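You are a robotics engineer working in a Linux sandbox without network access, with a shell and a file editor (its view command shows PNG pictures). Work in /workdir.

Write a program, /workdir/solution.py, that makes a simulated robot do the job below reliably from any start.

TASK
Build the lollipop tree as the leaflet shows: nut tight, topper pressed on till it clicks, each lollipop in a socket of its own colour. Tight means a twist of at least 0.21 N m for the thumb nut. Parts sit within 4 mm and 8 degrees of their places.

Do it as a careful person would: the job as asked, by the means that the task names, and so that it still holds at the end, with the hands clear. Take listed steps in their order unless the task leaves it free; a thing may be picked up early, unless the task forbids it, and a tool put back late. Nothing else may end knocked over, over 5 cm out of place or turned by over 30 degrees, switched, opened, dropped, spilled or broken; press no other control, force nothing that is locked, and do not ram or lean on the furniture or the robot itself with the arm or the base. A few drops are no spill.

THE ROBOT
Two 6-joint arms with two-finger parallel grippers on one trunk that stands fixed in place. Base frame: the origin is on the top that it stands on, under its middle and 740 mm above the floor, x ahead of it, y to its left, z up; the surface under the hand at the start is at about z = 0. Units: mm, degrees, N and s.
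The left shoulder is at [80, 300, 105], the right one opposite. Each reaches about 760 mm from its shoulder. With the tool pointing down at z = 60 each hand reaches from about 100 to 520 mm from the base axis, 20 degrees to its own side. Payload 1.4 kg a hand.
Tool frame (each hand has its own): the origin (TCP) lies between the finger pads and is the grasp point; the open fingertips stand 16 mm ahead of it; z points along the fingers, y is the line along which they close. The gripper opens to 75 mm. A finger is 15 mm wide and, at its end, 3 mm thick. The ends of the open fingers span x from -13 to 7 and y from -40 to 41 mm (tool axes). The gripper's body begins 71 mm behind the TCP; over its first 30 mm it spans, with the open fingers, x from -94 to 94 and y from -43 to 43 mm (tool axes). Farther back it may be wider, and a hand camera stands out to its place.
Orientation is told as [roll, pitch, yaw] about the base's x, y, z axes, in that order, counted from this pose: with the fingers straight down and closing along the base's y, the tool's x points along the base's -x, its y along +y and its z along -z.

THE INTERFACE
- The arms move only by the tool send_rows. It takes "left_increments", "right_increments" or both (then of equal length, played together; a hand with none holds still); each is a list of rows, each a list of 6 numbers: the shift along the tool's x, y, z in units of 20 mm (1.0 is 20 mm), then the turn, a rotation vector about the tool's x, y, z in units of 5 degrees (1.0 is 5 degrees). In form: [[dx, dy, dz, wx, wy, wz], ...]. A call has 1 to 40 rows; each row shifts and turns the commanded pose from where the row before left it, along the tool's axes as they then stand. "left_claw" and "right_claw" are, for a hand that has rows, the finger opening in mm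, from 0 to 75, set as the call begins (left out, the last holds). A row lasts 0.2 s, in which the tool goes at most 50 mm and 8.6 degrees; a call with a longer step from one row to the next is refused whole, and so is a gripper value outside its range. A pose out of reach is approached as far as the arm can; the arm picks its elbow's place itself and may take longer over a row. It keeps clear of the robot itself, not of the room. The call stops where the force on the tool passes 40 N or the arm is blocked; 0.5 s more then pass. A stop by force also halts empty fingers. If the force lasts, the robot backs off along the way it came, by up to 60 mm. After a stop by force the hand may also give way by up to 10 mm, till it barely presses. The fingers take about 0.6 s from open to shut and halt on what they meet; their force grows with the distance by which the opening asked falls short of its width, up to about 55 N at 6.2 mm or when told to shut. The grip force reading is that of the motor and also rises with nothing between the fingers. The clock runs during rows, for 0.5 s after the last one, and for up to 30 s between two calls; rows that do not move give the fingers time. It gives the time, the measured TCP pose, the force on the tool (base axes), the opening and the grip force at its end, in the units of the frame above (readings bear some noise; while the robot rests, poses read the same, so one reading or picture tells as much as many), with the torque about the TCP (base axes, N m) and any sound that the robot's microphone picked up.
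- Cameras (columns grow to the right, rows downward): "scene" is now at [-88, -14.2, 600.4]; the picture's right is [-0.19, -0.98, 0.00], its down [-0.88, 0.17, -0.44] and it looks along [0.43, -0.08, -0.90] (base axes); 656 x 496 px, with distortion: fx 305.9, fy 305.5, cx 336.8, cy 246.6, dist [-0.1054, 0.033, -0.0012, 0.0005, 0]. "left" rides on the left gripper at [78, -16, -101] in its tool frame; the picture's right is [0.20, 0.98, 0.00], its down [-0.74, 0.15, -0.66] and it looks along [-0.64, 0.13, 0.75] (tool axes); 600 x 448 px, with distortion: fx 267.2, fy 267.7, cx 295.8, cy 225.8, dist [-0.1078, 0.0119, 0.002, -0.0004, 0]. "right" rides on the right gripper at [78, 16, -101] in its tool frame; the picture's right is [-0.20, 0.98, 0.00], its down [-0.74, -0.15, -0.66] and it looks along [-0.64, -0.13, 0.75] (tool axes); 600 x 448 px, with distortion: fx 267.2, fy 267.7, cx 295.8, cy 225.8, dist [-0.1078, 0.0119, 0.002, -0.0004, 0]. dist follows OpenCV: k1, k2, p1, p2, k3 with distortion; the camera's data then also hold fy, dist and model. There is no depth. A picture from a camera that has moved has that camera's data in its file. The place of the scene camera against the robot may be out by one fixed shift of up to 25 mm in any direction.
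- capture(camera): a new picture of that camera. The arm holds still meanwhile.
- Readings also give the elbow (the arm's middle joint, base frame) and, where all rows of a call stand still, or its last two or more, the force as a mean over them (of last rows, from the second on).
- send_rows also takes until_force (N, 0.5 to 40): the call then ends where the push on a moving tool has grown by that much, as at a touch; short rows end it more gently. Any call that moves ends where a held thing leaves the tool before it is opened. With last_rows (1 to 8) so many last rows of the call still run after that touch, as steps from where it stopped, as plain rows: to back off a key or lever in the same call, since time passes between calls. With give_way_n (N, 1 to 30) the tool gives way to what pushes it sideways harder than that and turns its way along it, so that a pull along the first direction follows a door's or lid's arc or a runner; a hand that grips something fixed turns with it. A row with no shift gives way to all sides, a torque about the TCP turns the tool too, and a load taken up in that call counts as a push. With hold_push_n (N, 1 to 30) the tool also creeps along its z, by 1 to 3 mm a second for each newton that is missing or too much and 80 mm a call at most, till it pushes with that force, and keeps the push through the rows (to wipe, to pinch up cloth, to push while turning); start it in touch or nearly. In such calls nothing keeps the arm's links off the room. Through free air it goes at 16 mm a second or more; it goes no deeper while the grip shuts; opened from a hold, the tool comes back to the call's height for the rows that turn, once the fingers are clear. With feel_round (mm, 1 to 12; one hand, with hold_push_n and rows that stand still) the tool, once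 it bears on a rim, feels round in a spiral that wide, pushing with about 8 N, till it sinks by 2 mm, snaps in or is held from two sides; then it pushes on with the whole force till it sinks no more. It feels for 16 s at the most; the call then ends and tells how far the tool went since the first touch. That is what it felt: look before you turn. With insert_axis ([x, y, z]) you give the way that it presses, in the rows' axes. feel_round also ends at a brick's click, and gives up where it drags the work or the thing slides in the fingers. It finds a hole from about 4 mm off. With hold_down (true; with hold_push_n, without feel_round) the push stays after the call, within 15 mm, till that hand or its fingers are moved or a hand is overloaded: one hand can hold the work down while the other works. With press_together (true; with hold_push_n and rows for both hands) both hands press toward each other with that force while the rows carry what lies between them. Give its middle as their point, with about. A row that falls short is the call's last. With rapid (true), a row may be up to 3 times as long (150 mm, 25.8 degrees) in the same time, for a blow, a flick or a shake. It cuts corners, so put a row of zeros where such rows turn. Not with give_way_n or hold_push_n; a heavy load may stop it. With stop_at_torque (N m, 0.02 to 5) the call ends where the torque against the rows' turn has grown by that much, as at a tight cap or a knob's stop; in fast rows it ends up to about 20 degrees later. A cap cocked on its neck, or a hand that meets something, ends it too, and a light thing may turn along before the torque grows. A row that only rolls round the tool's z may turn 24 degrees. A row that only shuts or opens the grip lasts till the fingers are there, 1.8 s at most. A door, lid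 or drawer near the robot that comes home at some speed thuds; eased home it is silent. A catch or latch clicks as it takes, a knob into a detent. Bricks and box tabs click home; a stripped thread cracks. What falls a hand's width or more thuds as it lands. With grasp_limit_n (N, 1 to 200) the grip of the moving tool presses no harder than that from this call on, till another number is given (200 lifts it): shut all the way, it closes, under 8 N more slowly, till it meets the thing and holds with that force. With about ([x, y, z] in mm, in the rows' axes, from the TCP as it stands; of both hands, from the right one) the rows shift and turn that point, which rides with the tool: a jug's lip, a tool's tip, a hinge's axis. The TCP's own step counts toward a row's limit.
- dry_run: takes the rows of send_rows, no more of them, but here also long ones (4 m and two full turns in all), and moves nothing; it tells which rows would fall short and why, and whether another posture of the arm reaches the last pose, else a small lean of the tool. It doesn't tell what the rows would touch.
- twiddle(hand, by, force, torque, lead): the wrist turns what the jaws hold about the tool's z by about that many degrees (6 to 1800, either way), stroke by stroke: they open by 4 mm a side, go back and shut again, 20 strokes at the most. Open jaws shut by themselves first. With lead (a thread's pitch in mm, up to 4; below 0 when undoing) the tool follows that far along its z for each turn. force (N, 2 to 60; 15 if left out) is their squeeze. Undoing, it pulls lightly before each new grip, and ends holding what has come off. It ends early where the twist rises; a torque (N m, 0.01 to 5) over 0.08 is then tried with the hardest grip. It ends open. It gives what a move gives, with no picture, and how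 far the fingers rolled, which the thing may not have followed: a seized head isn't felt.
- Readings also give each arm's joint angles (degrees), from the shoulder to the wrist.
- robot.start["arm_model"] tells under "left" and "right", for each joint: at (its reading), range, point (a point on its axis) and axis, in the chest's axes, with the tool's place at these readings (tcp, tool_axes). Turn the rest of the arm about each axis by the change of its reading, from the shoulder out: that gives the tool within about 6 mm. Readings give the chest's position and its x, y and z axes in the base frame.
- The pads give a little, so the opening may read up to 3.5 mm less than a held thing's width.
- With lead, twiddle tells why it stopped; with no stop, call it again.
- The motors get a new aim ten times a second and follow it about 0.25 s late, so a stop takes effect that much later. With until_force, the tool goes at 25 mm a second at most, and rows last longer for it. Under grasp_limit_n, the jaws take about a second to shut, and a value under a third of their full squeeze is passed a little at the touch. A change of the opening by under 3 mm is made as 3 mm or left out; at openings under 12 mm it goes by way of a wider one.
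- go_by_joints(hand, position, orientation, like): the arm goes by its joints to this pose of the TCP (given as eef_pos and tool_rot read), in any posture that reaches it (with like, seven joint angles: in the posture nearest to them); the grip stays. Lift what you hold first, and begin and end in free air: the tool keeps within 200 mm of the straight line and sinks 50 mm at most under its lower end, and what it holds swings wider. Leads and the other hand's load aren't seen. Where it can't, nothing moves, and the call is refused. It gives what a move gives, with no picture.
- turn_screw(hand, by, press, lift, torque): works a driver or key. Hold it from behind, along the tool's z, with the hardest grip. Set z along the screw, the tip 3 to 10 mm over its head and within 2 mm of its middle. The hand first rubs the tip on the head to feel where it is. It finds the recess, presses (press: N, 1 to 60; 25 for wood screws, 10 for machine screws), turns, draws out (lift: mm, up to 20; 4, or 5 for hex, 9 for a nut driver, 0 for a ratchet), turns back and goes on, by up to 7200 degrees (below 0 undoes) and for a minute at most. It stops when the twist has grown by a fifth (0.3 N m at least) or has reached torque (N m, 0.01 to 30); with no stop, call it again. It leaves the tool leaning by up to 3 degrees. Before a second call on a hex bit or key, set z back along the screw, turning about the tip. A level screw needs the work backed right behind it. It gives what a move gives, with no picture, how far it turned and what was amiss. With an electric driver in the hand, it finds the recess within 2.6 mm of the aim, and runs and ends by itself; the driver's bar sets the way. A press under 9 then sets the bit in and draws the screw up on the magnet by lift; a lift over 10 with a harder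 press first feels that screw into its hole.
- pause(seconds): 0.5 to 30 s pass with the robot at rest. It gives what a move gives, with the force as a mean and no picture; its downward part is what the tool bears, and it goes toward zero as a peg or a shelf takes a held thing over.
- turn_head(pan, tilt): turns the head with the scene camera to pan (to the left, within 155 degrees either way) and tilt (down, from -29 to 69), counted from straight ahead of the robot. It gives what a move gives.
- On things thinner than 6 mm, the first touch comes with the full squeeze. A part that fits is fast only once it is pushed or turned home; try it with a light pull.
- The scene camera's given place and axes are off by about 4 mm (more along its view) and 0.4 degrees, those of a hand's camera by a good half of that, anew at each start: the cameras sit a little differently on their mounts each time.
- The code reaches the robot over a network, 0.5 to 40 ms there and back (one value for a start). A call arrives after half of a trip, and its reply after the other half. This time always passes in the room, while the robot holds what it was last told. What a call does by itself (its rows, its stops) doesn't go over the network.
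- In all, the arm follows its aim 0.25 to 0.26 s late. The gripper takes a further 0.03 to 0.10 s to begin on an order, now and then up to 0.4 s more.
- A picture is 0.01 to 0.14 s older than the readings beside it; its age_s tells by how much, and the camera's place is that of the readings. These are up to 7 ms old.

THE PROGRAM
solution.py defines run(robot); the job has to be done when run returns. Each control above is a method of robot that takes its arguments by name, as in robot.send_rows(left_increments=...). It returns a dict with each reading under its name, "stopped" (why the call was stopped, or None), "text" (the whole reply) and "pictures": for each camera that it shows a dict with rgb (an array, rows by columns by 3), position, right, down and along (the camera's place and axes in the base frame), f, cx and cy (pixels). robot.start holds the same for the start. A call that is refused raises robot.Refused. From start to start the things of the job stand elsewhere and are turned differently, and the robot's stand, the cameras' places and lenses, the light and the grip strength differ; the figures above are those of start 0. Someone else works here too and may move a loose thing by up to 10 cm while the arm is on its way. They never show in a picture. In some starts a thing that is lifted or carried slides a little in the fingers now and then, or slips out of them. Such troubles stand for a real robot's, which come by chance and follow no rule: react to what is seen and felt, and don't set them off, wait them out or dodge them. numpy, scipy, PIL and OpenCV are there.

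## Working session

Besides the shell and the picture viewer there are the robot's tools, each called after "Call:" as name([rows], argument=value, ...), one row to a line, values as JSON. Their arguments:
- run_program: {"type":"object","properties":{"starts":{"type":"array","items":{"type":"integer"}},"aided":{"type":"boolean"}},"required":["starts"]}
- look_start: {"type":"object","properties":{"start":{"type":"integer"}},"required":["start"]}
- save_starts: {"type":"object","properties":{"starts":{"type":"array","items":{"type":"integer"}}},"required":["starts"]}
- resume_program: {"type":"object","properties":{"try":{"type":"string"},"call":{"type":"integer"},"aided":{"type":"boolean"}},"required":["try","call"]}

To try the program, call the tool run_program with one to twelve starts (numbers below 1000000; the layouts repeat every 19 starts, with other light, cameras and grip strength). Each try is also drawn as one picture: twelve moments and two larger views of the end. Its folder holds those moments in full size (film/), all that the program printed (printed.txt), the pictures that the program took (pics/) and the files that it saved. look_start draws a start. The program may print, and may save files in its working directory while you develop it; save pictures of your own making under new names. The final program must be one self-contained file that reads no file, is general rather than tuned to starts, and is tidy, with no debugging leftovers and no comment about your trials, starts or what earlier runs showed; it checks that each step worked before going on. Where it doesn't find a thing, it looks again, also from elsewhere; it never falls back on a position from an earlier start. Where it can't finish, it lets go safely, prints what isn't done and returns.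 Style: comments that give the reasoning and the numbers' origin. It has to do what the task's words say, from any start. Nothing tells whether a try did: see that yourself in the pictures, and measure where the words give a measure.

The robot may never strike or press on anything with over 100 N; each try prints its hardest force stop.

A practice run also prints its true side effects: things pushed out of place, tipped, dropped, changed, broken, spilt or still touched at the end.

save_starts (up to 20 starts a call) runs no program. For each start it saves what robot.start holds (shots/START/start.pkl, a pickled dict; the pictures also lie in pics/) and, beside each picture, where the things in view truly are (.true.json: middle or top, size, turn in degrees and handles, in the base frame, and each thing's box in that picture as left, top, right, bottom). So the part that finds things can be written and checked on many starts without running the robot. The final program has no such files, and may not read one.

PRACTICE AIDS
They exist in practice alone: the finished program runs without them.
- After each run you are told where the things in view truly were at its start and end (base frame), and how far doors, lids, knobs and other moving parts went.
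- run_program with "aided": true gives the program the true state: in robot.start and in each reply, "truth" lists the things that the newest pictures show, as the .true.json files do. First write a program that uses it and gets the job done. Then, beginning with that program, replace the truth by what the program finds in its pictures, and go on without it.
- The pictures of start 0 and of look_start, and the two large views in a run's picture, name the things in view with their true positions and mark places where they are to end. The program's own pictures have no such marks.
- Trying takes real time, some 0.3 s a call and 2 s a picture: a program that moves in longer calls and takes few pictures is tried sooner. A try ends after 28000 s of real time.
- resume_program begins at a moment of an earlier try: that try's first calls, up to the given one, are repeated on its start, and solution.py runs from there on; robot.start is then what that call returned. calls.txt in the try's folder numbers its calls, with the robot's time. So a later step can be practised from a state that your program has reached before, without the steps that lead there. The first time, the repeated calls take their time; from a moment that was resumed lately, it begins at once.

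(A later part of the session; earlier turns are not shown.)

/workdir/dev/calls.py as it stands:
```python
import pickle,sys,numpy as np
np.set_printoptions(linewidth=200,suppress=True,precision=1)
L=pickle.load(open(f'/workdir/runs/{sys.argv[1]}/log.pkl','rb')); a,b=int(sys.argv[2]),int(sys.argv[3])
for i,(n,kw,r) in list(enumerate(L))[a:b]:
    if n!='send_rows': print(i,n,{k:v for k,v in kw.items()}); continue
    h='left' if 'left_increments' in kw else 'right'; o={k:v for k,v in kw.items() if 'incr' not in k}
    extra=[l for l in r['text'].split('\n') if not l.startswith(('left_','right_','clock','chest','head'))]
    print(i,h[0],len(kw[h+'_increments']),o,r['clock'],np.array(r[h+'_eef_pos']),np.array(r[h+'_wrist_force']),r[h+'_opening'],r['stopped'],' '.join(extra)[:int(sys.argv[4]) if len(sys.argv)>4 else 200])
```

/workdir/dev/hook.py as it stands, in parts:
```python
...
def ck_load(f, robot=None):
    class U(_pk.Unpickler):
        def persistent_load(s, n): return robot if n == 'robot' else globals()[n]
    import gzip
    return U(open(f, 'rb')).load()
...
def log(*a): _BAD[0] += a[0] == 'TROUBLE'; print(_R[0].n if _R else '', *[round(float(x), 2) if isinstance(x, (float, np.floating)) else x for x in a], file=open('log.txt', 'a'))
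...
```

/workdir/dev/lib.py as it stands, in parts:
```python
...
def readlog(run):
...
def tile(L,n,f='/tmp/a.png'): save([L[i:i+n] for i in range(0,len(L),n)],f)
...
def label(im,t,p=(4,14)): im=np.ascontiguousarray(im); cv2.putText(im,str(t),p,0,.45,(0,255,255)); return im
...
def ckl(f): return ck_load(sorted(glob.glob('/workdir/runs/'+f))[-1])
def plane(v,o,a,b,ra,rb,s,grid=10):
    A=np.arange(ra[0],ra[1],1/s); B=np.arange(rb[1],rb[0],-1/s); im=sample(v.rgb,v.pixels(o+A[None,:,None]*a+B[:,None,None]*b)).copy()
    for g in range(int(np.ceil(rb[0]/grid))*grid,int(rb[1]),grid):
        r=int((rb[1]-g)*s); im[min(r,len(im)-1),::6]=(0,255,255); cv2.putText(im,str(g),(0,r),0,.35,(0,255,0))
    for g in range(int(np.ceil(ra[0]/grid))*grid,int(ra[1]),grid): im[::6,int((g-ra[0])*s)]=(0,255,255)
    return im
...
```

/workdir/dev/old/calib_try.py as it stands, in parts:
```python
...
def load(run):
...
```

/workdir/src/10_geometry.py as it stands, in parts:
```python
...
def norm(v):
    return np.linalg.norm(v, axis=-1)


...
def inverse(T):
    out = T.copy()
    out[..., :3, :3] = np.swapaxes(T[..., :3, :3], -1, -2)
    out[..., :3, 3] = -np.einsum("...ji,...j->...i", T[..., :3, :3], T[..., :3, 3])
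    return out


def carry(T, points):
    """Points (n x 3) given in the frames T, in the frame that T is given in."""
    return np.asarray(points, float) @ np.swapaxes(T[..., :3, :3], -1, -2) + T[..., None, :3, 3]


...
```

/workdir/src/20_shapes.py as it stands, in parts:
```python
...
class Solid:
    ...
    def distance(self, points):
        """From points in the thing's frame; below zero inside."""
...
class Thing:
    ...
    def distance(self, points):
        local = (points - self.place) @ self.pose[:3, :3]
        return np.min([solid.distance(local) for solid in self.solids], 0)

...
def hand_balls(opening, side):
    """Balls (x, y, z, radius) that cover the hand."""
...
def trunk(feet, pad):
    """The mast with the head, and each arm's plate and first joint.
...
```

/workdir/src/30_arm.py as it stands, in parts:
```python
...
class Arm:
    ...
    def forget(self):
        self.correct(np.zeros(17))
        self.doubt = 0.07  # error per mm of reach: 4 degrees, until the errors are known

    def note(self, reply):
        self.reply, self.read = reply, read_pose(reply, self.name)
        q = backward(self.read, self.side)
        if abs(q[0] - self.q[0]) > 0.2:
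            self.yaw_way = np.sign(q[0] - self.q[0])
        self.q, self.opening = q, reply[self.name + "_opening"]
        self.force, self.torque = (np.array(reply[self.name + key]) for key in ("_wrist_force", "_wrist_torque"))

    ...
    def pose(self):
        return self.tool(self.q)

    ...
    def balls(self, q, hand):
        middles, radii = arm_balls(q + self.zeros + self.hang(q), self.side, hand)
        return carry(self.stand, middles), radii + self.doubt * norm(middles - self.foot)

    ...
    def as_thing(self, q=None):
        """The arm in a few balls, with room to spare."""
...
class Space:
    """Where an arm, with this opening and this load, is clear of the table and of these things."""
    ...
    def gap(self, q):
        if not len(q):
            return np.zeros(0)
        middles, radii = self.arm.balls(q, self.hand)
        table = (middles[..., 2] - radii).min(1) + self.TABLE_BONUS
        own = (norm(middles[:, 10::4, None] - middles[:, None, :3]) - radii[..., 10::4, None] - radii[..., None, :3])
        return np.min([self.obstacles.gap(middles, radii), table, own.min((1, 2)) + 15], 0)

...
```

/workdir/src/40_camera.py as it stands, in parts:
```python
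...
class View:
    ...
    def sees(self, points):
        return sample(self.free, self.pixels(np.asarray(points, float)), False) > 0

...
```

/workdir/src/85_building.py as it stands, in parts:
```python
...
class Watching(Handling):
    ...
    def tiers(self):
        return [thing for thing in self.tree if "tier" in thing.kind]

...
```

View /tmp/a.png

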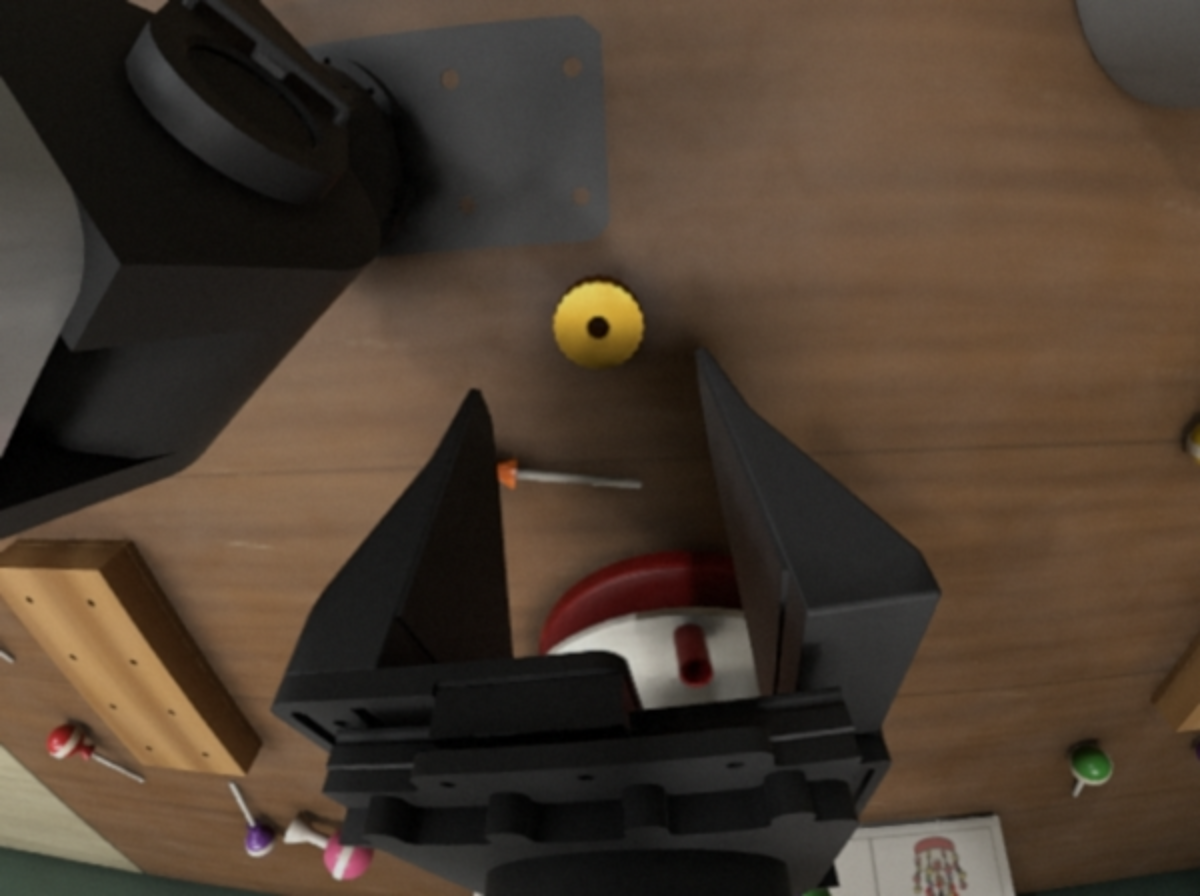

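```bash
cd /workdir; cat > /tmp/t.py <<'E'
exec(open('/workdir/dev/lib.py').read())
L=readlog('030_start1'); w=ckl('030_start1/ck_173*'); a=w.arms[1]
for i in (178,180,181,182):
    a.note(L[i][2]); T=inverse(a.pose); t=w.tiers[0]
    for s in t.solids[2:]:
        P=carry(T@t.pose,s.corners[48:]); 
        if norm(P.mean(0))<140: print(i,a.opening,P.mean(0),P[P[:,0].argmax()],P[P[:,2].argmin()])
    print(a.force@a.pose[:3,:3],a.torque@a.pose[:3,:3]*1000)
print(hand_balls(57.9,-1)[70:80])
# side views of the hand
ims=[]
for k,i in ((2,None),):
    import glob
    fs=sorted(glob.glob('/workdir/runs/030_start2/ck_*_over.pkl'))
    C=[]
    for f in fs:
        w=ck_load(f); arm,goal,ws=w.dev
        if not ws[1]: continue
        v=ws[1].last_view; p=carry(arm.pose,[[-90,0,-65]])[0]
        if v.sees(carry(arm.pose,[[-110,0,-65],[-90,0,-90],[-60,0,-40]])).all():
            e=carry(inverse(arm.pose),[v.eye])[0]; C.append((f,e))
            y=np.sign(e[1])
            im=plane(v,arm.pose[:3,3]+arm.pose[:3,1]*y*(arm.opening/2+12),arm.pose[:3,0],arm.pose[:3,2],(-130,30),(-130,30),2.9,20)
            for b in hand_balls(arm.opening,arm.side):
                o=arm.pose[:3,3]; d=b[:3]-e; q=e+d*(y*(arm.opening/2+12)-e[1])/d[1]
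                cv2.circle(im,(int((q[0]+130)*2.9),int((30-q[2])*2.9)),int(b[3]*2.9*norm(q-e)/norm(d)),(255,0,0),1) if b[0]<-60 else 0
            if not ims or norm(e-C[-2][1])>30: ims.append(label(im,e.round(),(40,14)))
tile(ims[:8],4)
E
python /tmp/t.py
```

```text
178 57.9 [-101.1    17.08  -72.01] [-95.88  17.08 -69.27] [-106.27   16.32  -74.76]
[ 0.63 -0.54 -4.16] [-102.27 -423.28   40.93]
180 57.9 [-101.23   16.85  -73.34] [-95.99  16.82 -70.64] [-106.42   16.11  -76.05]
[ 3.47 -2.13 -9.91] [ -288.92 -1228.9     51.32]
181 57.9 [-100.9    17.39  -73.58] [-95.66  17.35 -70.87] [-106.09   16.66  -76.3 ]
[  3.77  -1.3  -10.26] [ -207.42 -1237.38   148.89]
182 29.8 [-100.67   11.49  -74.04] [-95.47  11.48 -71.25] [-105.8    10.73  -76.85]
[ 5.01  2.78 -8.32] [   90.04 -1387.18  -282.53]
[[ -32.     28.    -82.     14.  ]
 [  -6.    -28.    -82.     14.  ]
 [  -6.      0.    -82.     14.  ]
 [  -6.     28.    -82.     14.  ]
 [ -44.      0.   -112.     31.  ]
 [ -44.      0.   -140.     31.  ]
 [ -44.      0.   -170.     31.  ]
 [  76.     16.   -100.     17.  ]
 [   0.      0.   -110.     10.  ]
 [  25.      3.75 -110.     10.  ]]
```

View /tmp/a.png

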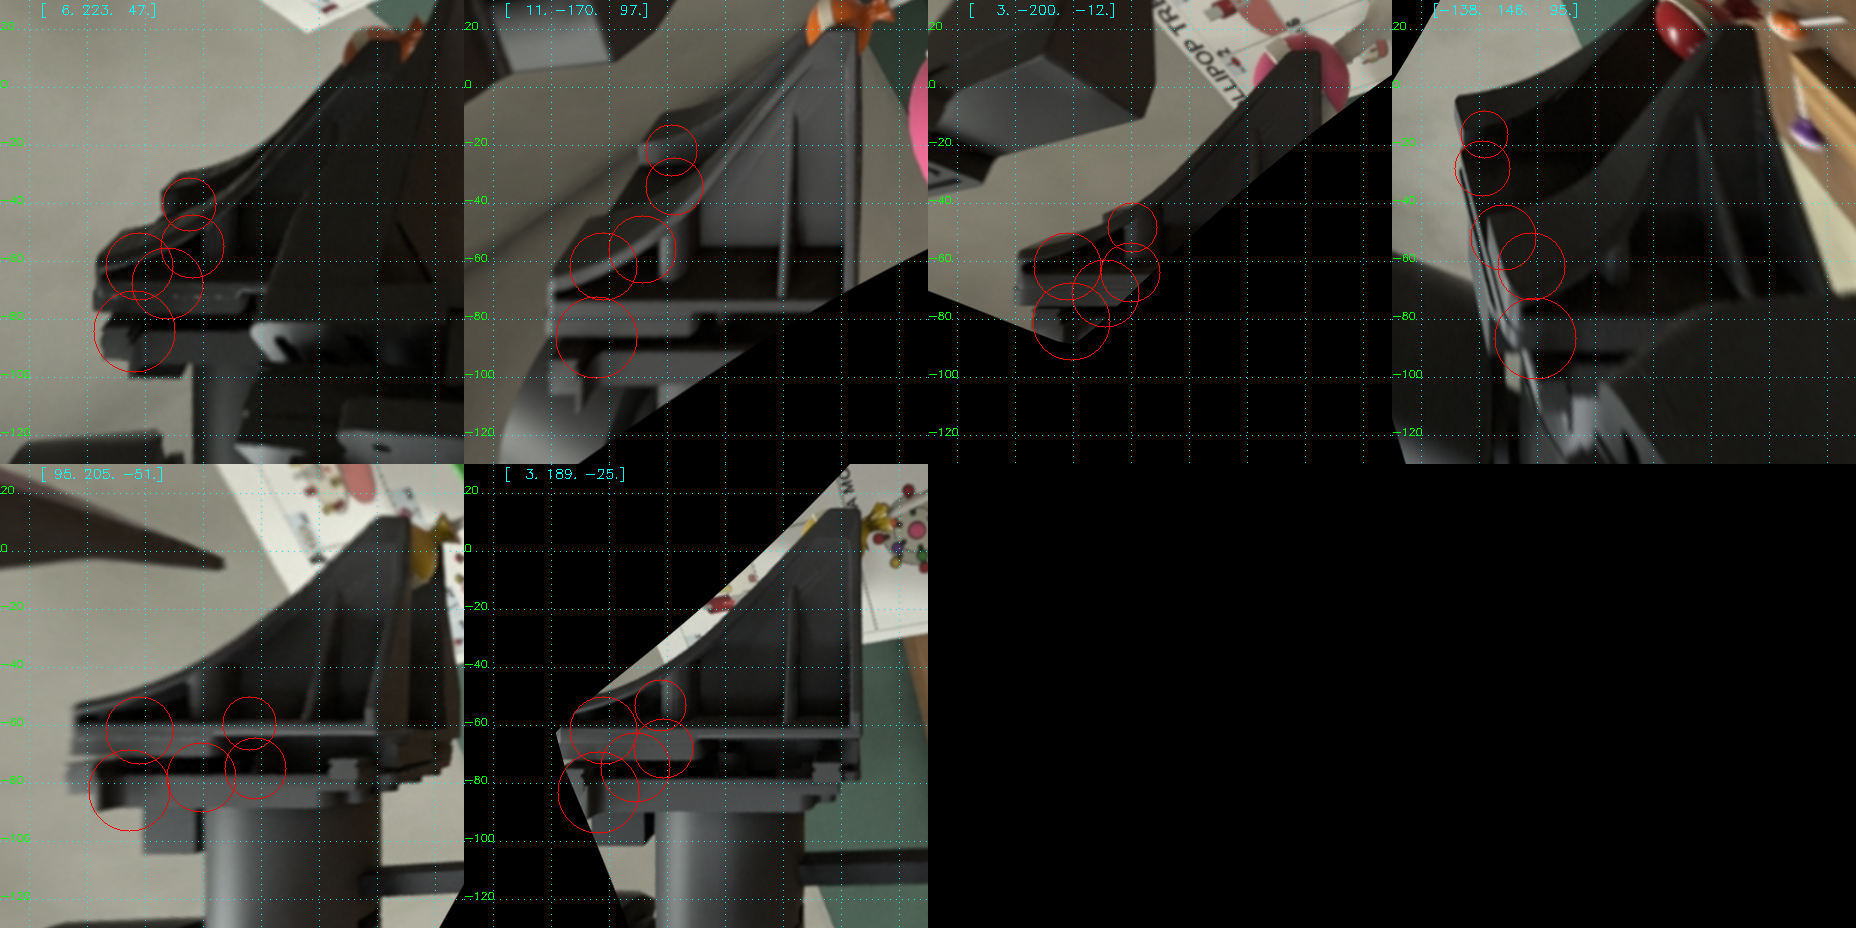

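```bash
cd /workdir; python dev/calls.py 030_start3 897 901 700 | cut -c1-900; python - <<'E'
import pickle,re,collections
C=collections.Counter()
for k in range(1,11):
    L=pickle.load(open(f'/workdir/runs/030_start{k}/log.pkl','rb'))
    for i,(n,kw,r) in enumerate(L):
        for l in r.get('text','').split('\n'):
            if l and not l.startswith(('left_','right_','clock','chest','head','stops so')) and 'allow a turn' not in l and n=='send_rows':
                C[re.sub(r'[-\d.]+','N',l)[:230]]+=1
                if 'reach' in l and C[re.sub(r'[-\d.]+','N',l)[:230]]<12: print(k,i,r.get(('left' if 'left_increments' in kw else 'right')+'_joint angles'),l[:200])
for c,n in C.most_common(): print(n,c)
E
```

```text
897 r 9 {} 1590.9 [ 121.3 -208.6   84.6] [-0.1 -0.9 -0.6] 25.8 None right joints allow a turn about the tool's z of: [60.0, -40.0]
898 capture {'camera': 'right'}
899 r 40 {} 1593.8 [ 133.7 -211.6   87. ] [ 0.8  0.  -1.1] 25.8 None right hand out of reach, approached as far as the arm can: row 11 (row 11: the arm would meet the robot's body; short by 2.0 mm and 4.0 degrees) right joints allow a turn about the tool's z of: [110.0, 0.0]
900 r 24 {} 1599.2 [162.9  28.4  87.7] [0.1 0.4 0.1] 25.8 None right joints allow a turn about the tool's z of: [130.0, -110.0]
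2 664 [117.5, -37.8, 0.0, 130.1, 78.2, 126.1, 1.7] left hand out of reach, approached as far as the arm can: row 30 (row 30: the arm would meet the robot's body; short by 5.0 mm and 1.0 degrees)
3 761 [16.6, -36.7, 0.0, 126.6, 24.6, 75.1, -56.3] right hand out of reach, approached as far as the arm can: row 12 (row 12: the arm would meet the other arm; short by 22.0 mm and 7.0 degrees)
3 764 [57.1, 39.6, 0.0, 46.7, 75.6, 128.3, 39.3] left hand out of reach, approached as far as the arm can: row 1 (row 1: the arm would meet the other arm; short by 3.0 mm and 0.0 degrees)
3 828 [4.8, -18.5, 0.0, 109.4, 58.2, 47.3, -59.0] right hand out of reach, approached as far as the arm can: row 7 (row 7: the arm would meet the other arm; short by 21.0 mm and 7.0 degrees)
3 861 [49.5, -38.8, 0.0, 111.0, 59.3, 116.5, -50.6] right hand out of reach, approached as far as the arm can: row 14 (row 14: the arm would meet the other arm; short by 12.0 mm and 7.0 degrees)
3 899 [46.7, -29.0, 0.0, 134.3, 71.3, 88.4, 3.2] right hand out of reach, approached as far as the arm can: row 11 (row 11: the arm would meet the robot's body; short by 2.0 mm and 4.0 degrees)
6 526 [-85.5, -25.7, 0.0, 131.8, 73.4, 103.2, 3.2] left hand out of reach, approached as far as the arm can: row 16 (row 16: the arm would meet the robot's body; short by 4.0 mm and 6.0 degrees)
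6 712 [38.1, -43.2, 0.0, 130.2, 75.4, 139.3, 90.4] left hand out of reach, approached as far as the arm can: row 1 (row 1: the arm would meet the other arm; short by 4.0 mm and 1.0 degrees)
6 heard: snap
4 stopped in row N (right hand): the held thing left the tool; the commanded pose is now the measured one
3 right hand out of reach, approached as far as the arm can: row N (row N: the arm would meet the other arm; short by N mm and N degrees)
3 heard: thud
2 left hand out of reach, approached as far as the arm can: row N (row N: the arm would meet the robot's body; short by N mm and N degrees)
2 left hand out of reach, approached as far as the arm can: row N (row N: the arm would meet the other arm; short by N mm and N degrees)
2 stopped in row N (left hand): the held thing left the tool; the commanded pose is now the measured one
1 right hand out of reach, approached as far as the arm can: row N (row N: the arm would meet the robot's body; short by N mm and N degrees)
1 stopped in row N (right hand): the force on the tool passed its limit at N N (the readings are from after the stop); the commanded pose is now the measured one
1 stopped in row N (right hand): the arm was blocked (hand on the other arm); the commanded pose is now the measured one
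```

```bash
cd /workdir; cat > /tmp/t.py <<'E'
exec(open('/workdir/dev/lib.py').read())
import re
def state_at(k,i,L,w):
    for j in range(1,i+1):
        if L[j][0]=='send_rows': w.arms['right_increments' in L[j][1]].note(L[j][2])
for k,i in ((3,761),(3,764),(3,828),(3,861),(6,712),(2,664),(3,899),(6,526)):
    L=pickle.load(open(f'/workdir/runs/030_start{k}/log.pkl','rb')); w=ckl(f'030_start{k}/ck_*_survey.pkl'); state_at(k,i,L,w)
    a=w.arms['right_increments' in L[i][1]]; o=w.arms[a is w.arms[0]]
    for arm in w.arms: arm.forget(); arm.doubt=0
    m,r=a.balls(a.q,hand_balls(a.opening,a.side)); mo,ro=o.balls(o.q,hand_balls(o.opening,o.side))
    D=norm(m[:,None]-mo)-r[:,None]-ro; ia,ib=np.unravel_index(D.argmin(),D.shape); H=hand_balls(a.opening,a.side)
    nm=lambda j: f'link{j}' if j<10 else H[j-10]
    own=norm(m[10:,None]-m[:3])-r[10:,None]-r[:3]
    T=[(round((t.distance(m[10:])-r[10:]).min()),nm(10+(t.distance(m[10:])-r[10:]).argmin()),np.argmin([(s.distance(carry(inverse(t.pose),m[10:]))-r[10:]).min() for s in t.solids])) for t in trunk([x.foot for x in w.arms],12)]
    print(k,i,a.name,a.q.round(),'other',D.min().round(),nm(ia),nm(ib),'as_thing',Space(a,[o.as_thing()]).gap(a.q[None]).round(),'| own',own.min().round(),nm(10+own.min(1).argmin()),min(T,key=lambda t:t[0]))
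E
python /tmp/t.py
```

```text
3 761 right [ 17. -37. 127.  25. -15. -56.] other 29.0 [-82.    29.55 -62.    12.  ] link9 as_thing [21.] | own 190.0 [ -44.    0. -170.   31.] (169, array([  76.,   16., -100.,   17.]), np.int64(2))
3 764 left [-57.  40.  47.  76. -38. -39.] other 28.0 link9 [-82.    24.45 -62.    12.  ] as_thing [7.] | own 176.0 [ -44.    0. -170.   31.] (212, array([  76.,  -16., -100.,   17.]), np.int64(2))
3 828 right [  5. -19. 109.  58. -43. -59.] other 37.0 [-82.    29.55 -62.    12.  ] link9 as_thing [25.] | own 178.0 [  76.   16. -100.   17.] (142, array([  76.,   16., -100.,   17.]), np.int64(2))
3 861 right [ 49. -39. 111.  59.  27. -51.] other 45.0 [-82.    29.55 -62.    12.  ] link9 as_thing [25.] | own 143.0 [  76.   16. -100.   17.] (165, array([  76.,   16., -100.,   17.]), np.int64(2))
6 712 left [-38. -43. 130.  75. -49. -90.] other 37.0 [ -6. -28. -82.  14.] [-55.5   23.05 -48.    10.5 ] as_thing [14.] | own 124.0 [ -44.    0. -140.   31.] (65, array([ -5.5 ,  24.55, -62.  ,  12.  ]), np.int64(2))
2 664 left [-118.  -38.  130.   78.  -36.   -2.] other 68.0 [-82.   29.5 -62.   12. ] [-82.  28. -82.  14.] as_thing [25.] | own 21.0 [  76.  -16. -100.   17.] (37, array([ -1.5, -25.5, -33. ,   8. ]), np.int64(2))
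3 899 right [ 47. -29. 134.  71.  -2.   3.] other 411.0 [-82.  28. -82.  14.] link0 as_thing [25.] | own 39.0 [  76.   16. -100.   17.] (25, array([  76.,   16., -100.,   17.]), np.int64(2))
6 526 left [ 86. -26. 132.  73. -13.  -3.] other 399.0 link2 link2 as_thing [25.] | own 35.0 [  76.  -16. -100.   17.] (30, array([  76.,  -16., -100.,   17.]), np.int64(2))
```

```bash
cd /workdir; cp -r src dev/old/src_030; cat > /tmp/t.py <<'E'
import pickle,numpy as np
for k in range(1,11):
    L=pickle.load(open(f'/workdir/runs/030_start{k}/log.pkl','rb')); F=[];T=[]
    for n,kw,r in L:
        if n=='send_rows':
            a='left' if 'left_increments' in kw else 'right'
            if r[a+'_eef_pos'][2]>250 or (len(kw[a+'_increments'])<7 and 50<r[a+'_eef_pos'][2]<100 ): F.append(np.linalg.norm(r[a+'_wrist_force'])); T.append(abs(r[a+'_wrist_force'][2]))
    print(k,len(F),np.percentile(F,[50,90,99,100]).round(1),np.percentile(T,[50,90,99,100]).round(1))
E
python /tmp/t.py; cat dev/sub.py
```

```text
1 34 [1.2 2.  4.2 4.2] [0.6 1.6 3.9 4. ]
2 92 [1.2 3.  4.8 4.9] [0.7 2.4 3.3 3.4]
3 90 [1.1 1.8 3.1 4.1] [0.7 1.2 1.9 2.7]
4 83 [1.2 2.9 4.2 4.7] [0.7 2.1 3.9 4.2]
5 30 [1.3 3.5 6.  6.3] [0.9 3.3 5.6 5.8]
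6 77 [ 1.3  3.3 15.2 18. ] [0.7 2.5 3.6 4.1]
7 81 [1.3 3.2 4.9 5. ] [0.7 2.4 3.9 4.3]
8 37 [1.1 2.2 3.3 3.8] [0.6 1.7 3.2 3.8]
9 49 [1.1 2.4 4.5 5.9] [0.8 1.9 3.7 4.9]
10 46 [1.3 2.2 3.7 3.9] [0.8 1.6 2.6 2.9]
def sub(f,a,b):
    f='/workdir/src/'+[x for x in __import__('os').listdir('/workdir/src') if x.startswith(f)][0]
    s=open(f).read(); assert s.count(a)==1,(f,a,s.count(a)); open(f,'w').write(s.replace(a,b))
def cut(f,a,b,new):
    "replace from the start of a up to the start of b (None: the end)"
    f='/workdir/src/'+[x for x in __import__('os').listdir('/workdir/src') if x.startswith(f)][0]
    s=open(f).read(); assert s.count(a)==1,(f,a,s.count(a)); i=s.index(a); j=s.index(b,i+1) if b else len(s); open(f,'w').write(s[:i]+new+s[j:])
```

```bash
cd /workdir; ls; wc -l src/*.py dev/*.py; cat src/00_head.py src/10_geometry.py src/20_shapes.py
```

```text
dev
pics
runs
shots
solution.py
src
start0
    11 src/00_head.py
   190 src/10_geometry.py
   150 src/20_shapes.py
   281 src/30_arm.py
   114 src/40_camera.py
    83 src/50_parts.py
   159 src/60_fitting.py
   262 src/65_finding.py
   138 src/68_calibration.py
   204 src/70_workplace.py
   112 src/75_planning.py
   219 src/80_handling.py
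   349 src/85_building.py
   143 src/90_job.py
     8 dev/calls.py
    20 dev/det.py
    39 dev/dims.py
     8 dev/e1.py
    23 dev/e2.py
    25 dev/e3.py
    22 dev/e4.py
    33 dev/e5.py
    21 dev/e6.py
    10 dev/e7.py
    30 dev/e8.py
    33 dev/e9.py
    48 dev/exp_survey.py
     3 dev/full.py
    55 dev/hook.py
    90 dev/lib.py
    28 dev/mock.py
    14 dev/mont.py
     7 dev/sub.py
  2932 total
"""Builds the lollipop tree."""

from itertools import combinations, product

import cv2
import numpy as np
from scipy import ndimage
from scipy.sparse import csr_matrix
from scipy.spatial.transform import Rotation

cv2.setNumThreads(1)


# ----------------------------------------------------------------------------------------------
# Geometry
# ----------------------------------------------------------------------------------------------

X, Y, Z = np.eye(3)


def unit(v):
    v = np.asarray(v, float)
    return v / np.maximum(np.linalg.norm(v, axis=-1, keepdims=True), 1e-12)


def norm(v):
    return np.linalg.norm(v, axis=-1)


def angle(a, b):
    return np.degrees(np.arccos(np.clip(np.sum(unit(a) * unit(b), -1), -1, 1)))


def heading(degrees):
    """Level unit vectors at these angles from the base's x."""
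    a = np.radians(degrees)
    return np.stack([np.cos(a), np.sin(a), np.zeros_like(a)], -1)


def bearing(v):
    return np.degrees(np.arctan2(v[..., 1], v[..., 0]))


def square_to(axis):
    """Two unit vectors that make a right-handed frame with this axis."""
    u = unit(np.cross(Y if abs(axis[1]) < 0.9 else Z, axis))
    return u, np.cross(axis, u)


def turn(axis, degrees):
    """Poses (4 x 4) that turn about axis 0, 1 or 2; an array of angles gives an array of poses."""
    a = np.radians(np.asarray(degrees, float))
    i, j = (axis + 1) % 3, (axis + 2) % 3
    T = np.zeros(a.shape + (4, 4))
    T[..., axis, axis] = T[..., 3, 3] = 1
    T[..., i, i] = T[..., j, j] = np.cos(a)
    T[..., j, i] = np.sin(a)
    T[..., i, j] = -T[..., j, i]
    return T


def shift(p):
    p = np.asarray(p, float)
    T = np.broadcast_to(np.eye(4), p.shape[:-1] + (4, 4)).copy()
    T[..., :3, 3] = p
    return T


def frame(origin, z, x_like):
    """Poses with this origin and z, whose x lies as near to x_like as it can."""
    z = unit(z)
    y = unit(np.cross(z, x_like))
    origin, y, z = np.broadcast_arrays(np.asarray(origin, float), y, z)
    T = shift(origin)
    T[..., :3, :3] = np.stack([np.cross(y, z), y, z], -1)
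    return T


def inverse(T):
    out = T.copy()
    out[..., :3, :3] = np.swapaxes(T[..., :3, :3], -1, -2)
    out[..., :3, 3] = -np.einsum("...ji,...j->...i", T[..., :3, :3], T[..., :3, 3])
    return out


def carry(T, points):
    """Points (n x 3) given in the frames T, in the frame that T is given in."""
    return np.asarray(points, float) @ np.swapaxes(T[..., :3, :3], -1, -2) + T[..., None, :3, 3]


def pose_of(step):
    """A shift (mm) and a rotation vector (degrees) as a pose."""
    T = shift(step[:3])
    T[:3, :3] = Rotation.from_rotvec(step[3:], degrees=True).as_matrix()
    return T


def mounted_about(T, step):
    """A pose shifted along the base's axes and turned about them, through its own origin."""
    return shift(T[:3, 3]) @ pose_of(step) @ shift(-T[:3, 3]) @ T


def step_of(T):
    return np.r_[T[:3, 3], Rotation.from_matrix(T[:3, :3]).as_rotvec(degrees=True)]


def between(A, B, mm=10.0, degrees=4.0):
    """Poses on the straight way from A (left out) to B, no farther apart than told."""
    step = step_of(inverse(A) @ B)
    n = max(1, int(np.ceil(max(norm(step[:3]) / mm, norm(step[3:]) / degrees))))
    return np.array([A @ pose_of(step * (i + 1) / n) for i in range(n)])


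def least_squares(residuals, x, steps=8):
    """Gauss-Newton with numerical slopes; gives the solution and its covariance."""
    x = np.array(x, float)
    for _ in range(steps):
        r = residuals(x)
        J = np.stack([(residuals(x + d) - r) / 1e-3 for d in np.eye(len(x)) * 1e-3], 1)
        covariance = np.linalg.inv(J.T @ J + 1e-9 * np.eye(len(x)))
        change = covariance @ (J.T @ r)
        x -= change
        if np.abs(change).max() < 3e-3:
            break
    return x, covariance


# ----------------------------------------------------------------------------------------------
# Kinematics
# ----------------------------------------------------------------------------------------------

# The six joints in right-handed angles: base yaw, shoulder, elbow, wrist pitch, wrist swing, roll.
# Axes, offsets and ranges are those of robot.start["arm_model"]; side is +1 left, -1 right.
JOINT_AXES = (2, 1, 1, 1, 0, 2)
LINKS = ((20, 0, 105), (0, 0, 264), (-60, 0, 245), (0, 0, 74.1), (0, 0, 0), (44, 0, 166.3))
JOINT_LOW = np.array([-148.0, -88, 2, -88, -88, -118])
JOINT_HIGH = np.array([148.0, 118, 175, 88, 88, 118])
TOOL_DOWN = np.diag([-1.0, 1, -1, 1])

# Weight (N) at the middle of each link from the upper arm on, as usual for an arm of this size.
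# Under it the gears bend (degrees per N m) and take up their play (degrees) unseen by the motors;
# both were fitted to hand camera pictures over the whole workspace.
LINK_WEIGHTS = (0, 14, 10, 4.4, 3.9, 6.9)
GEAR_BEND = np.array([0, 0.04, 0.08, 0.18, 0.2, 0])
GEAR_PLAY = np.array([0, 0, 0, 0.13, 0.13, 0.08])
YAW_PLAY = 0.1


def arm_foot(side):
    return np.array([60.0, 300 * side, 0])


def chain(q, side):
    """The frames of the six joints and of the tool, for any array of joint angles."""
    q = np.asarray(q, float)
    T, frames = shift(arm_foot(side)), []
    for k, (axis, link) in enumerate(zip(JOINT_AXES, LINKS)):
        T = T @ turn(axis, q[..., k])
        frames.append(T)
        T = T @ shift(link)
    return frames + [T]


def forward(q, side):
    return chain(q, side)[-1]


def backward(T, side):
    """Joint angles (elbow up) for any array of tool poses; NaN where the arm is too short."""
    wrist = (T @ shift(-np.array(LINKS[5])))[..., :3, 3] - arm_foot(side)
    yaw = bearing(wrist)
    M = turn(2, -yaw) @ T
    lean = np.degrees(np.arctan2(M[..., 0, 2], M[..., 2, 2])) % 360
    swing = -np.degrees(np.arcsin(np.clip(M[..., 1, 2], -1, 1)))
    roll = bearing((turn(0, -swing) @ turn(1, -lean) @ M)[..., :3, 0])
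    out = norm(wrist[..., :2]) - LINKS[0][0] - LINKS[3][2] * np.sin(np.radians(lean))
    up = wrist[..., 2] - LINKS[0][2] - LINKS[3][2] * np.cos(np.radians(lean))
    upper, fore = LINKS[1][2], norm(LINKS[2])
    with np.errstate(invalid="ignore"):
        bend = np.arccos((out**2 + up**2 - upper**2 - fore**2) / (2 * upper * fore))
    shoulder = np.degrees(np.arctan2(out, up) - np.arctan2(fore * np.sin(bend), upper + fore * np.cos(bend)))
    elbow = np.degrees(bend + np.arctan2(-LINKS[2][0], LINKS[2][2]))
    return np.stack([yaw, shoulder, elbow, lean - shoulder - elbow, swing, roll], -1)


def sag(q, side):
    """How far the links hang off the motors' angles under their own weight."""
    frames = chain(q, side)
    places = [F[..., :3, 3] for F in frames]
    middles = [(a + b) / 2 for a, b in zip(places[:5], places[1:6])]
    middles.append((frames[5] @ shift([5, 0, 80]))[..., :3, 3])
    torque = np.stack([
        sum(np.sum(np.cross(middles[k] - places[j], -Z) * frames[j][..., :3, axis], -1) * LINK_WEIGHTS[k]
            for k in range(j, 6)) for j, axis in enumerate(JOINT_AXES)], -1) / 1000
    return GEAR_BEND * torque + GEAR_PLAY * np.tanh(torque / 0.03)


def read_pose(reply, name):
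    """The tool's pose as the motors tell it."""
    roll, pitch, yaw = reply[name + "_tool_rot"]
    return shift(reply[name + "_eef_pos"]) @ turn(2, yaw) @ turn(1, pitch) @ turn(0, roll) @ TOOL_DOWN


# ----------------------------------------------------------------------------------------------
# Shapes, for keeping clear of things and for knowing them in pictures
# ----------------------------------------------------------------------------------------------

class Solid:
    """A box with rounded upright edges (radius) and a rounded skin (skin), given by its middle.

    That one form covers blocks, rods and balls, and with a radius that grows by flare toward its
    top, cones. corners are points whose hull is the shape.
    """

    def __init__(self, pose, half, radius, skin, colour, corners=None, flare=0.0):
        self.pose, self.half, self.radius, self.skin = pose, np.array(half, float), radius, skin
        self.colour, self.corners, self.flare = colour, corners, flare
        self.extent = self.half + skin + (radius + abs(flare)) * (X + Y)

    def distance(self, points):
        """From points in the thing's frame; below zero inside."""
        local = (points - self.pose[:3, 3]) @ self.pose[:3, :3]
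        x, y, z = np.moveaxis(np.abs(local) - self.half, -1, 0)
        out = np.hypot(np.maximum(x, 0), np.maximum(y, 0)) + np.minimum(np.maximum(x, y), 0) - self.radius
        if self.flare:
            out = out - self.flare * np.clip(local[..., 2] / self.half[2], -1, 1)
        return np.hypot(np.maximum(out, 0), np.maximum(z, 0)) + np.minimum(np.maximum(out, z), 0) - self.skin


def ring(radius, z, n=48):
    return heading(np.arange(n) * 360 / n) * radius + Z * z


def ball(middle, radius, colour=None):
    return Solid(shift(middle), (0, 0, 0), 0, radius, colour)


def rod(a, b, radius, colour=None, radius_b=None):
    """A cylinder from a to b, or with radius_b a cone."""
    a, b = np.array(a, float), np.array(b, float)
    radius_b, half = radius_b or radius, norm(b - a) / 2
    pose = frame((a + b) / 2, b - a, square_to(unit(b - a))[0])
    corners = carry(pose, np.r_[ring(radius, -half), ring(radius_b, half)])
    return Solid(pose, (0, 0, half), (radius + radius_b) / 2, 0, colour, corners, (radius_b - radius) / 2)


def block(pose, size, colour=None):
    half = np.array(size) / 2
    return Solid(pose, half, 0, 0, colour, carry(pose, half * list(product((-1, 1), repeat=3))))


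class Thing:
    """Solids that move together. kind says what it is; pose is None while its place isn't known."""

    def __init__(self, kind, solids, pose=None, colour=None, name=None):
        self.kind, self.solids, self.pose, self.colour, self.name = kind, solids, pose, colour, name or kind

    @property
    def place(self):
        return self.pose[:3, 3]

    @property
    def axis(self):
        return self.pose[:3, 2]

    def at(self, pose):
        return Thing(self.kind, self.solids, pose, self.colour, self.name)

    def distance(self, points):
        local = (points - self.place) @ self.pose[:3, :3]
        return np.min([solid.distance(local) for solid in self.solids], 0)

    def bounds(self):
        poses = self.pose @ np.array([solid.pose for solid in self.solids])
        reach = np.einsum("nij,nj->ni", np.abs(poses[:, :3, :3]), [solid.extent for solid in self.solids])
        return (poses[:, :3, 3] - reach).min(0), (poses[:, :3, 3] + reach).max(0)


class Obstacles:
    """Things to keep clear of."""

    FAR = 25.0  # gaps wider than this aren't told apart

    def __init__(self, things):
        self.things = [(thing, *thing.bounds()) for thing in things]

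    def gap(self, middles, radii):
        """The least gap to any thing, for each of n sets of balls (n x m x 3)."""
        least = np.full(len(middles), self.FAR)
        if not len(middles):
            return least
        reach = np.broadcast_to(radii, middles.shape[:2])
        low = (middles - reach[..., None]).min(0) - self.FAR
        high = (middles + reach[..., None]).max(0) + self.FAR
        for thing, a, b in self.things:
            columns = np.flatnonzero(((low < b) & (high > a)).all(1))
            if len(columns):
                p, r = middles[:, columns], reach[:, columns]
                near = np.nonzero(np.maximum(a - p, p - b).max(-1) < r + self.FAR)
                np.minimum.at(least, near[0], thing.distance(p[near]) - r[near])
        return least

    def hide(self, eyes, point):
        """For each eye, whether something stands between it and the point."""
        way = np.r_[np.arange(0.01, 0.4, 0.015), np.arange(0.4, 0.95, 0.04)]
        return self.gap(point + (eyes - point)[:, None] * way[:, None], 0.0) < 2


# The hand in its tool frame, traced from pictures of it. A finger is a wedge: at each z it reaches
# from the x given here to x = 6.5, with this thickness.
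FINGER = ((15.5, -5, 2.5), (8, -9.5, 4.5), (0, -15, 6), (-9, -21, 8), (-20, -31, 11), (-33, -42, 16),
          (-48, -66, 21), (-62, -94, 24))


def hand_balls(opening, side):
    """Balls (x, y, z, radius) that cover the hand."""
    balls = []
    for z, x, thick in FINGER:
        r = thick / 2
        row = np.linspace(x + r, 6.5 - r, 2 + int((6.5 - x) / max(7, 1.4 * thick)))
        balls += [(x, s * (opening / 2 + r), min(z, 15.5 - r), r) for x in row for s in (-1, 1)]
    balls += [(x, y, -82, 14) for x in (-82, -57, -32, -6) for y in (-28, 0, 28)]  # body
    balls += [(-44, 0, z, 31) for z in (-112, -140, -170)]  # motors
    balls += [(76, -16 * side, -100, 17)] + [(x, -0.15 * x * side, -110, 10) for x in (0, 25, 50)]  # camera
    return np.array(balls, float)


# Balls on the links, by the joint frame that they ride in: upper arm, elbow and forearm, wrist.
LINK_BALLS = ((1, [(0, 0, 150, 48), (0, 0, 205, 50), (0, 0, 264, 56)]),
              (2, [(-60, 0, z, 42) for z in (25, 80, 135, 190, 245)]),
              (3, [(0, 0, 30, 42), (0, 0, 74, 42)]))


def arm_balls(q, side, hand):
    """Middles (n x m x 3) and radii of the balls on the links and of these balls on the tool."""
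    frames = chain(q, side)
    groups = [(frames[k], np.array(balls, float)) for k, balls in LINK_BALLS] + [(frames[6], hand)]
    return (np.concatenate([carry(F, balls[:, :3]) for F, balls in groups], -2),
            np.concatenate([balls[:, 3] for _, balls in groups]))


def trunk(feet, pad):
    """The mast with the head, and each arm's plate and first joint.

    The controller keeps the hands about 12 mm off their hulls; pad allows for that.
    """
    mast = [rod(0 * Z, 50 * Z, 53 + pad / 2), rod(50 * Z, 90 * Z, 38 + pad / 2), rod(50 * Z, 560 * Z, 22 + pad),
            ball((-40, 0, 590), 100)]
    pedestal = [block(np.eye(4), np.array([74, length, 2 * height]) + 2 * pad) for length, height in ((202, 10), (140, 35))]
    pedestal.append(rod(0 * Z, 140 * Z, 58 + pad))
    return [Thing("trunk", mast, np.eye(4))] + [Thing("trunk", pedestal, shift(foot)) for foot in feet]
```

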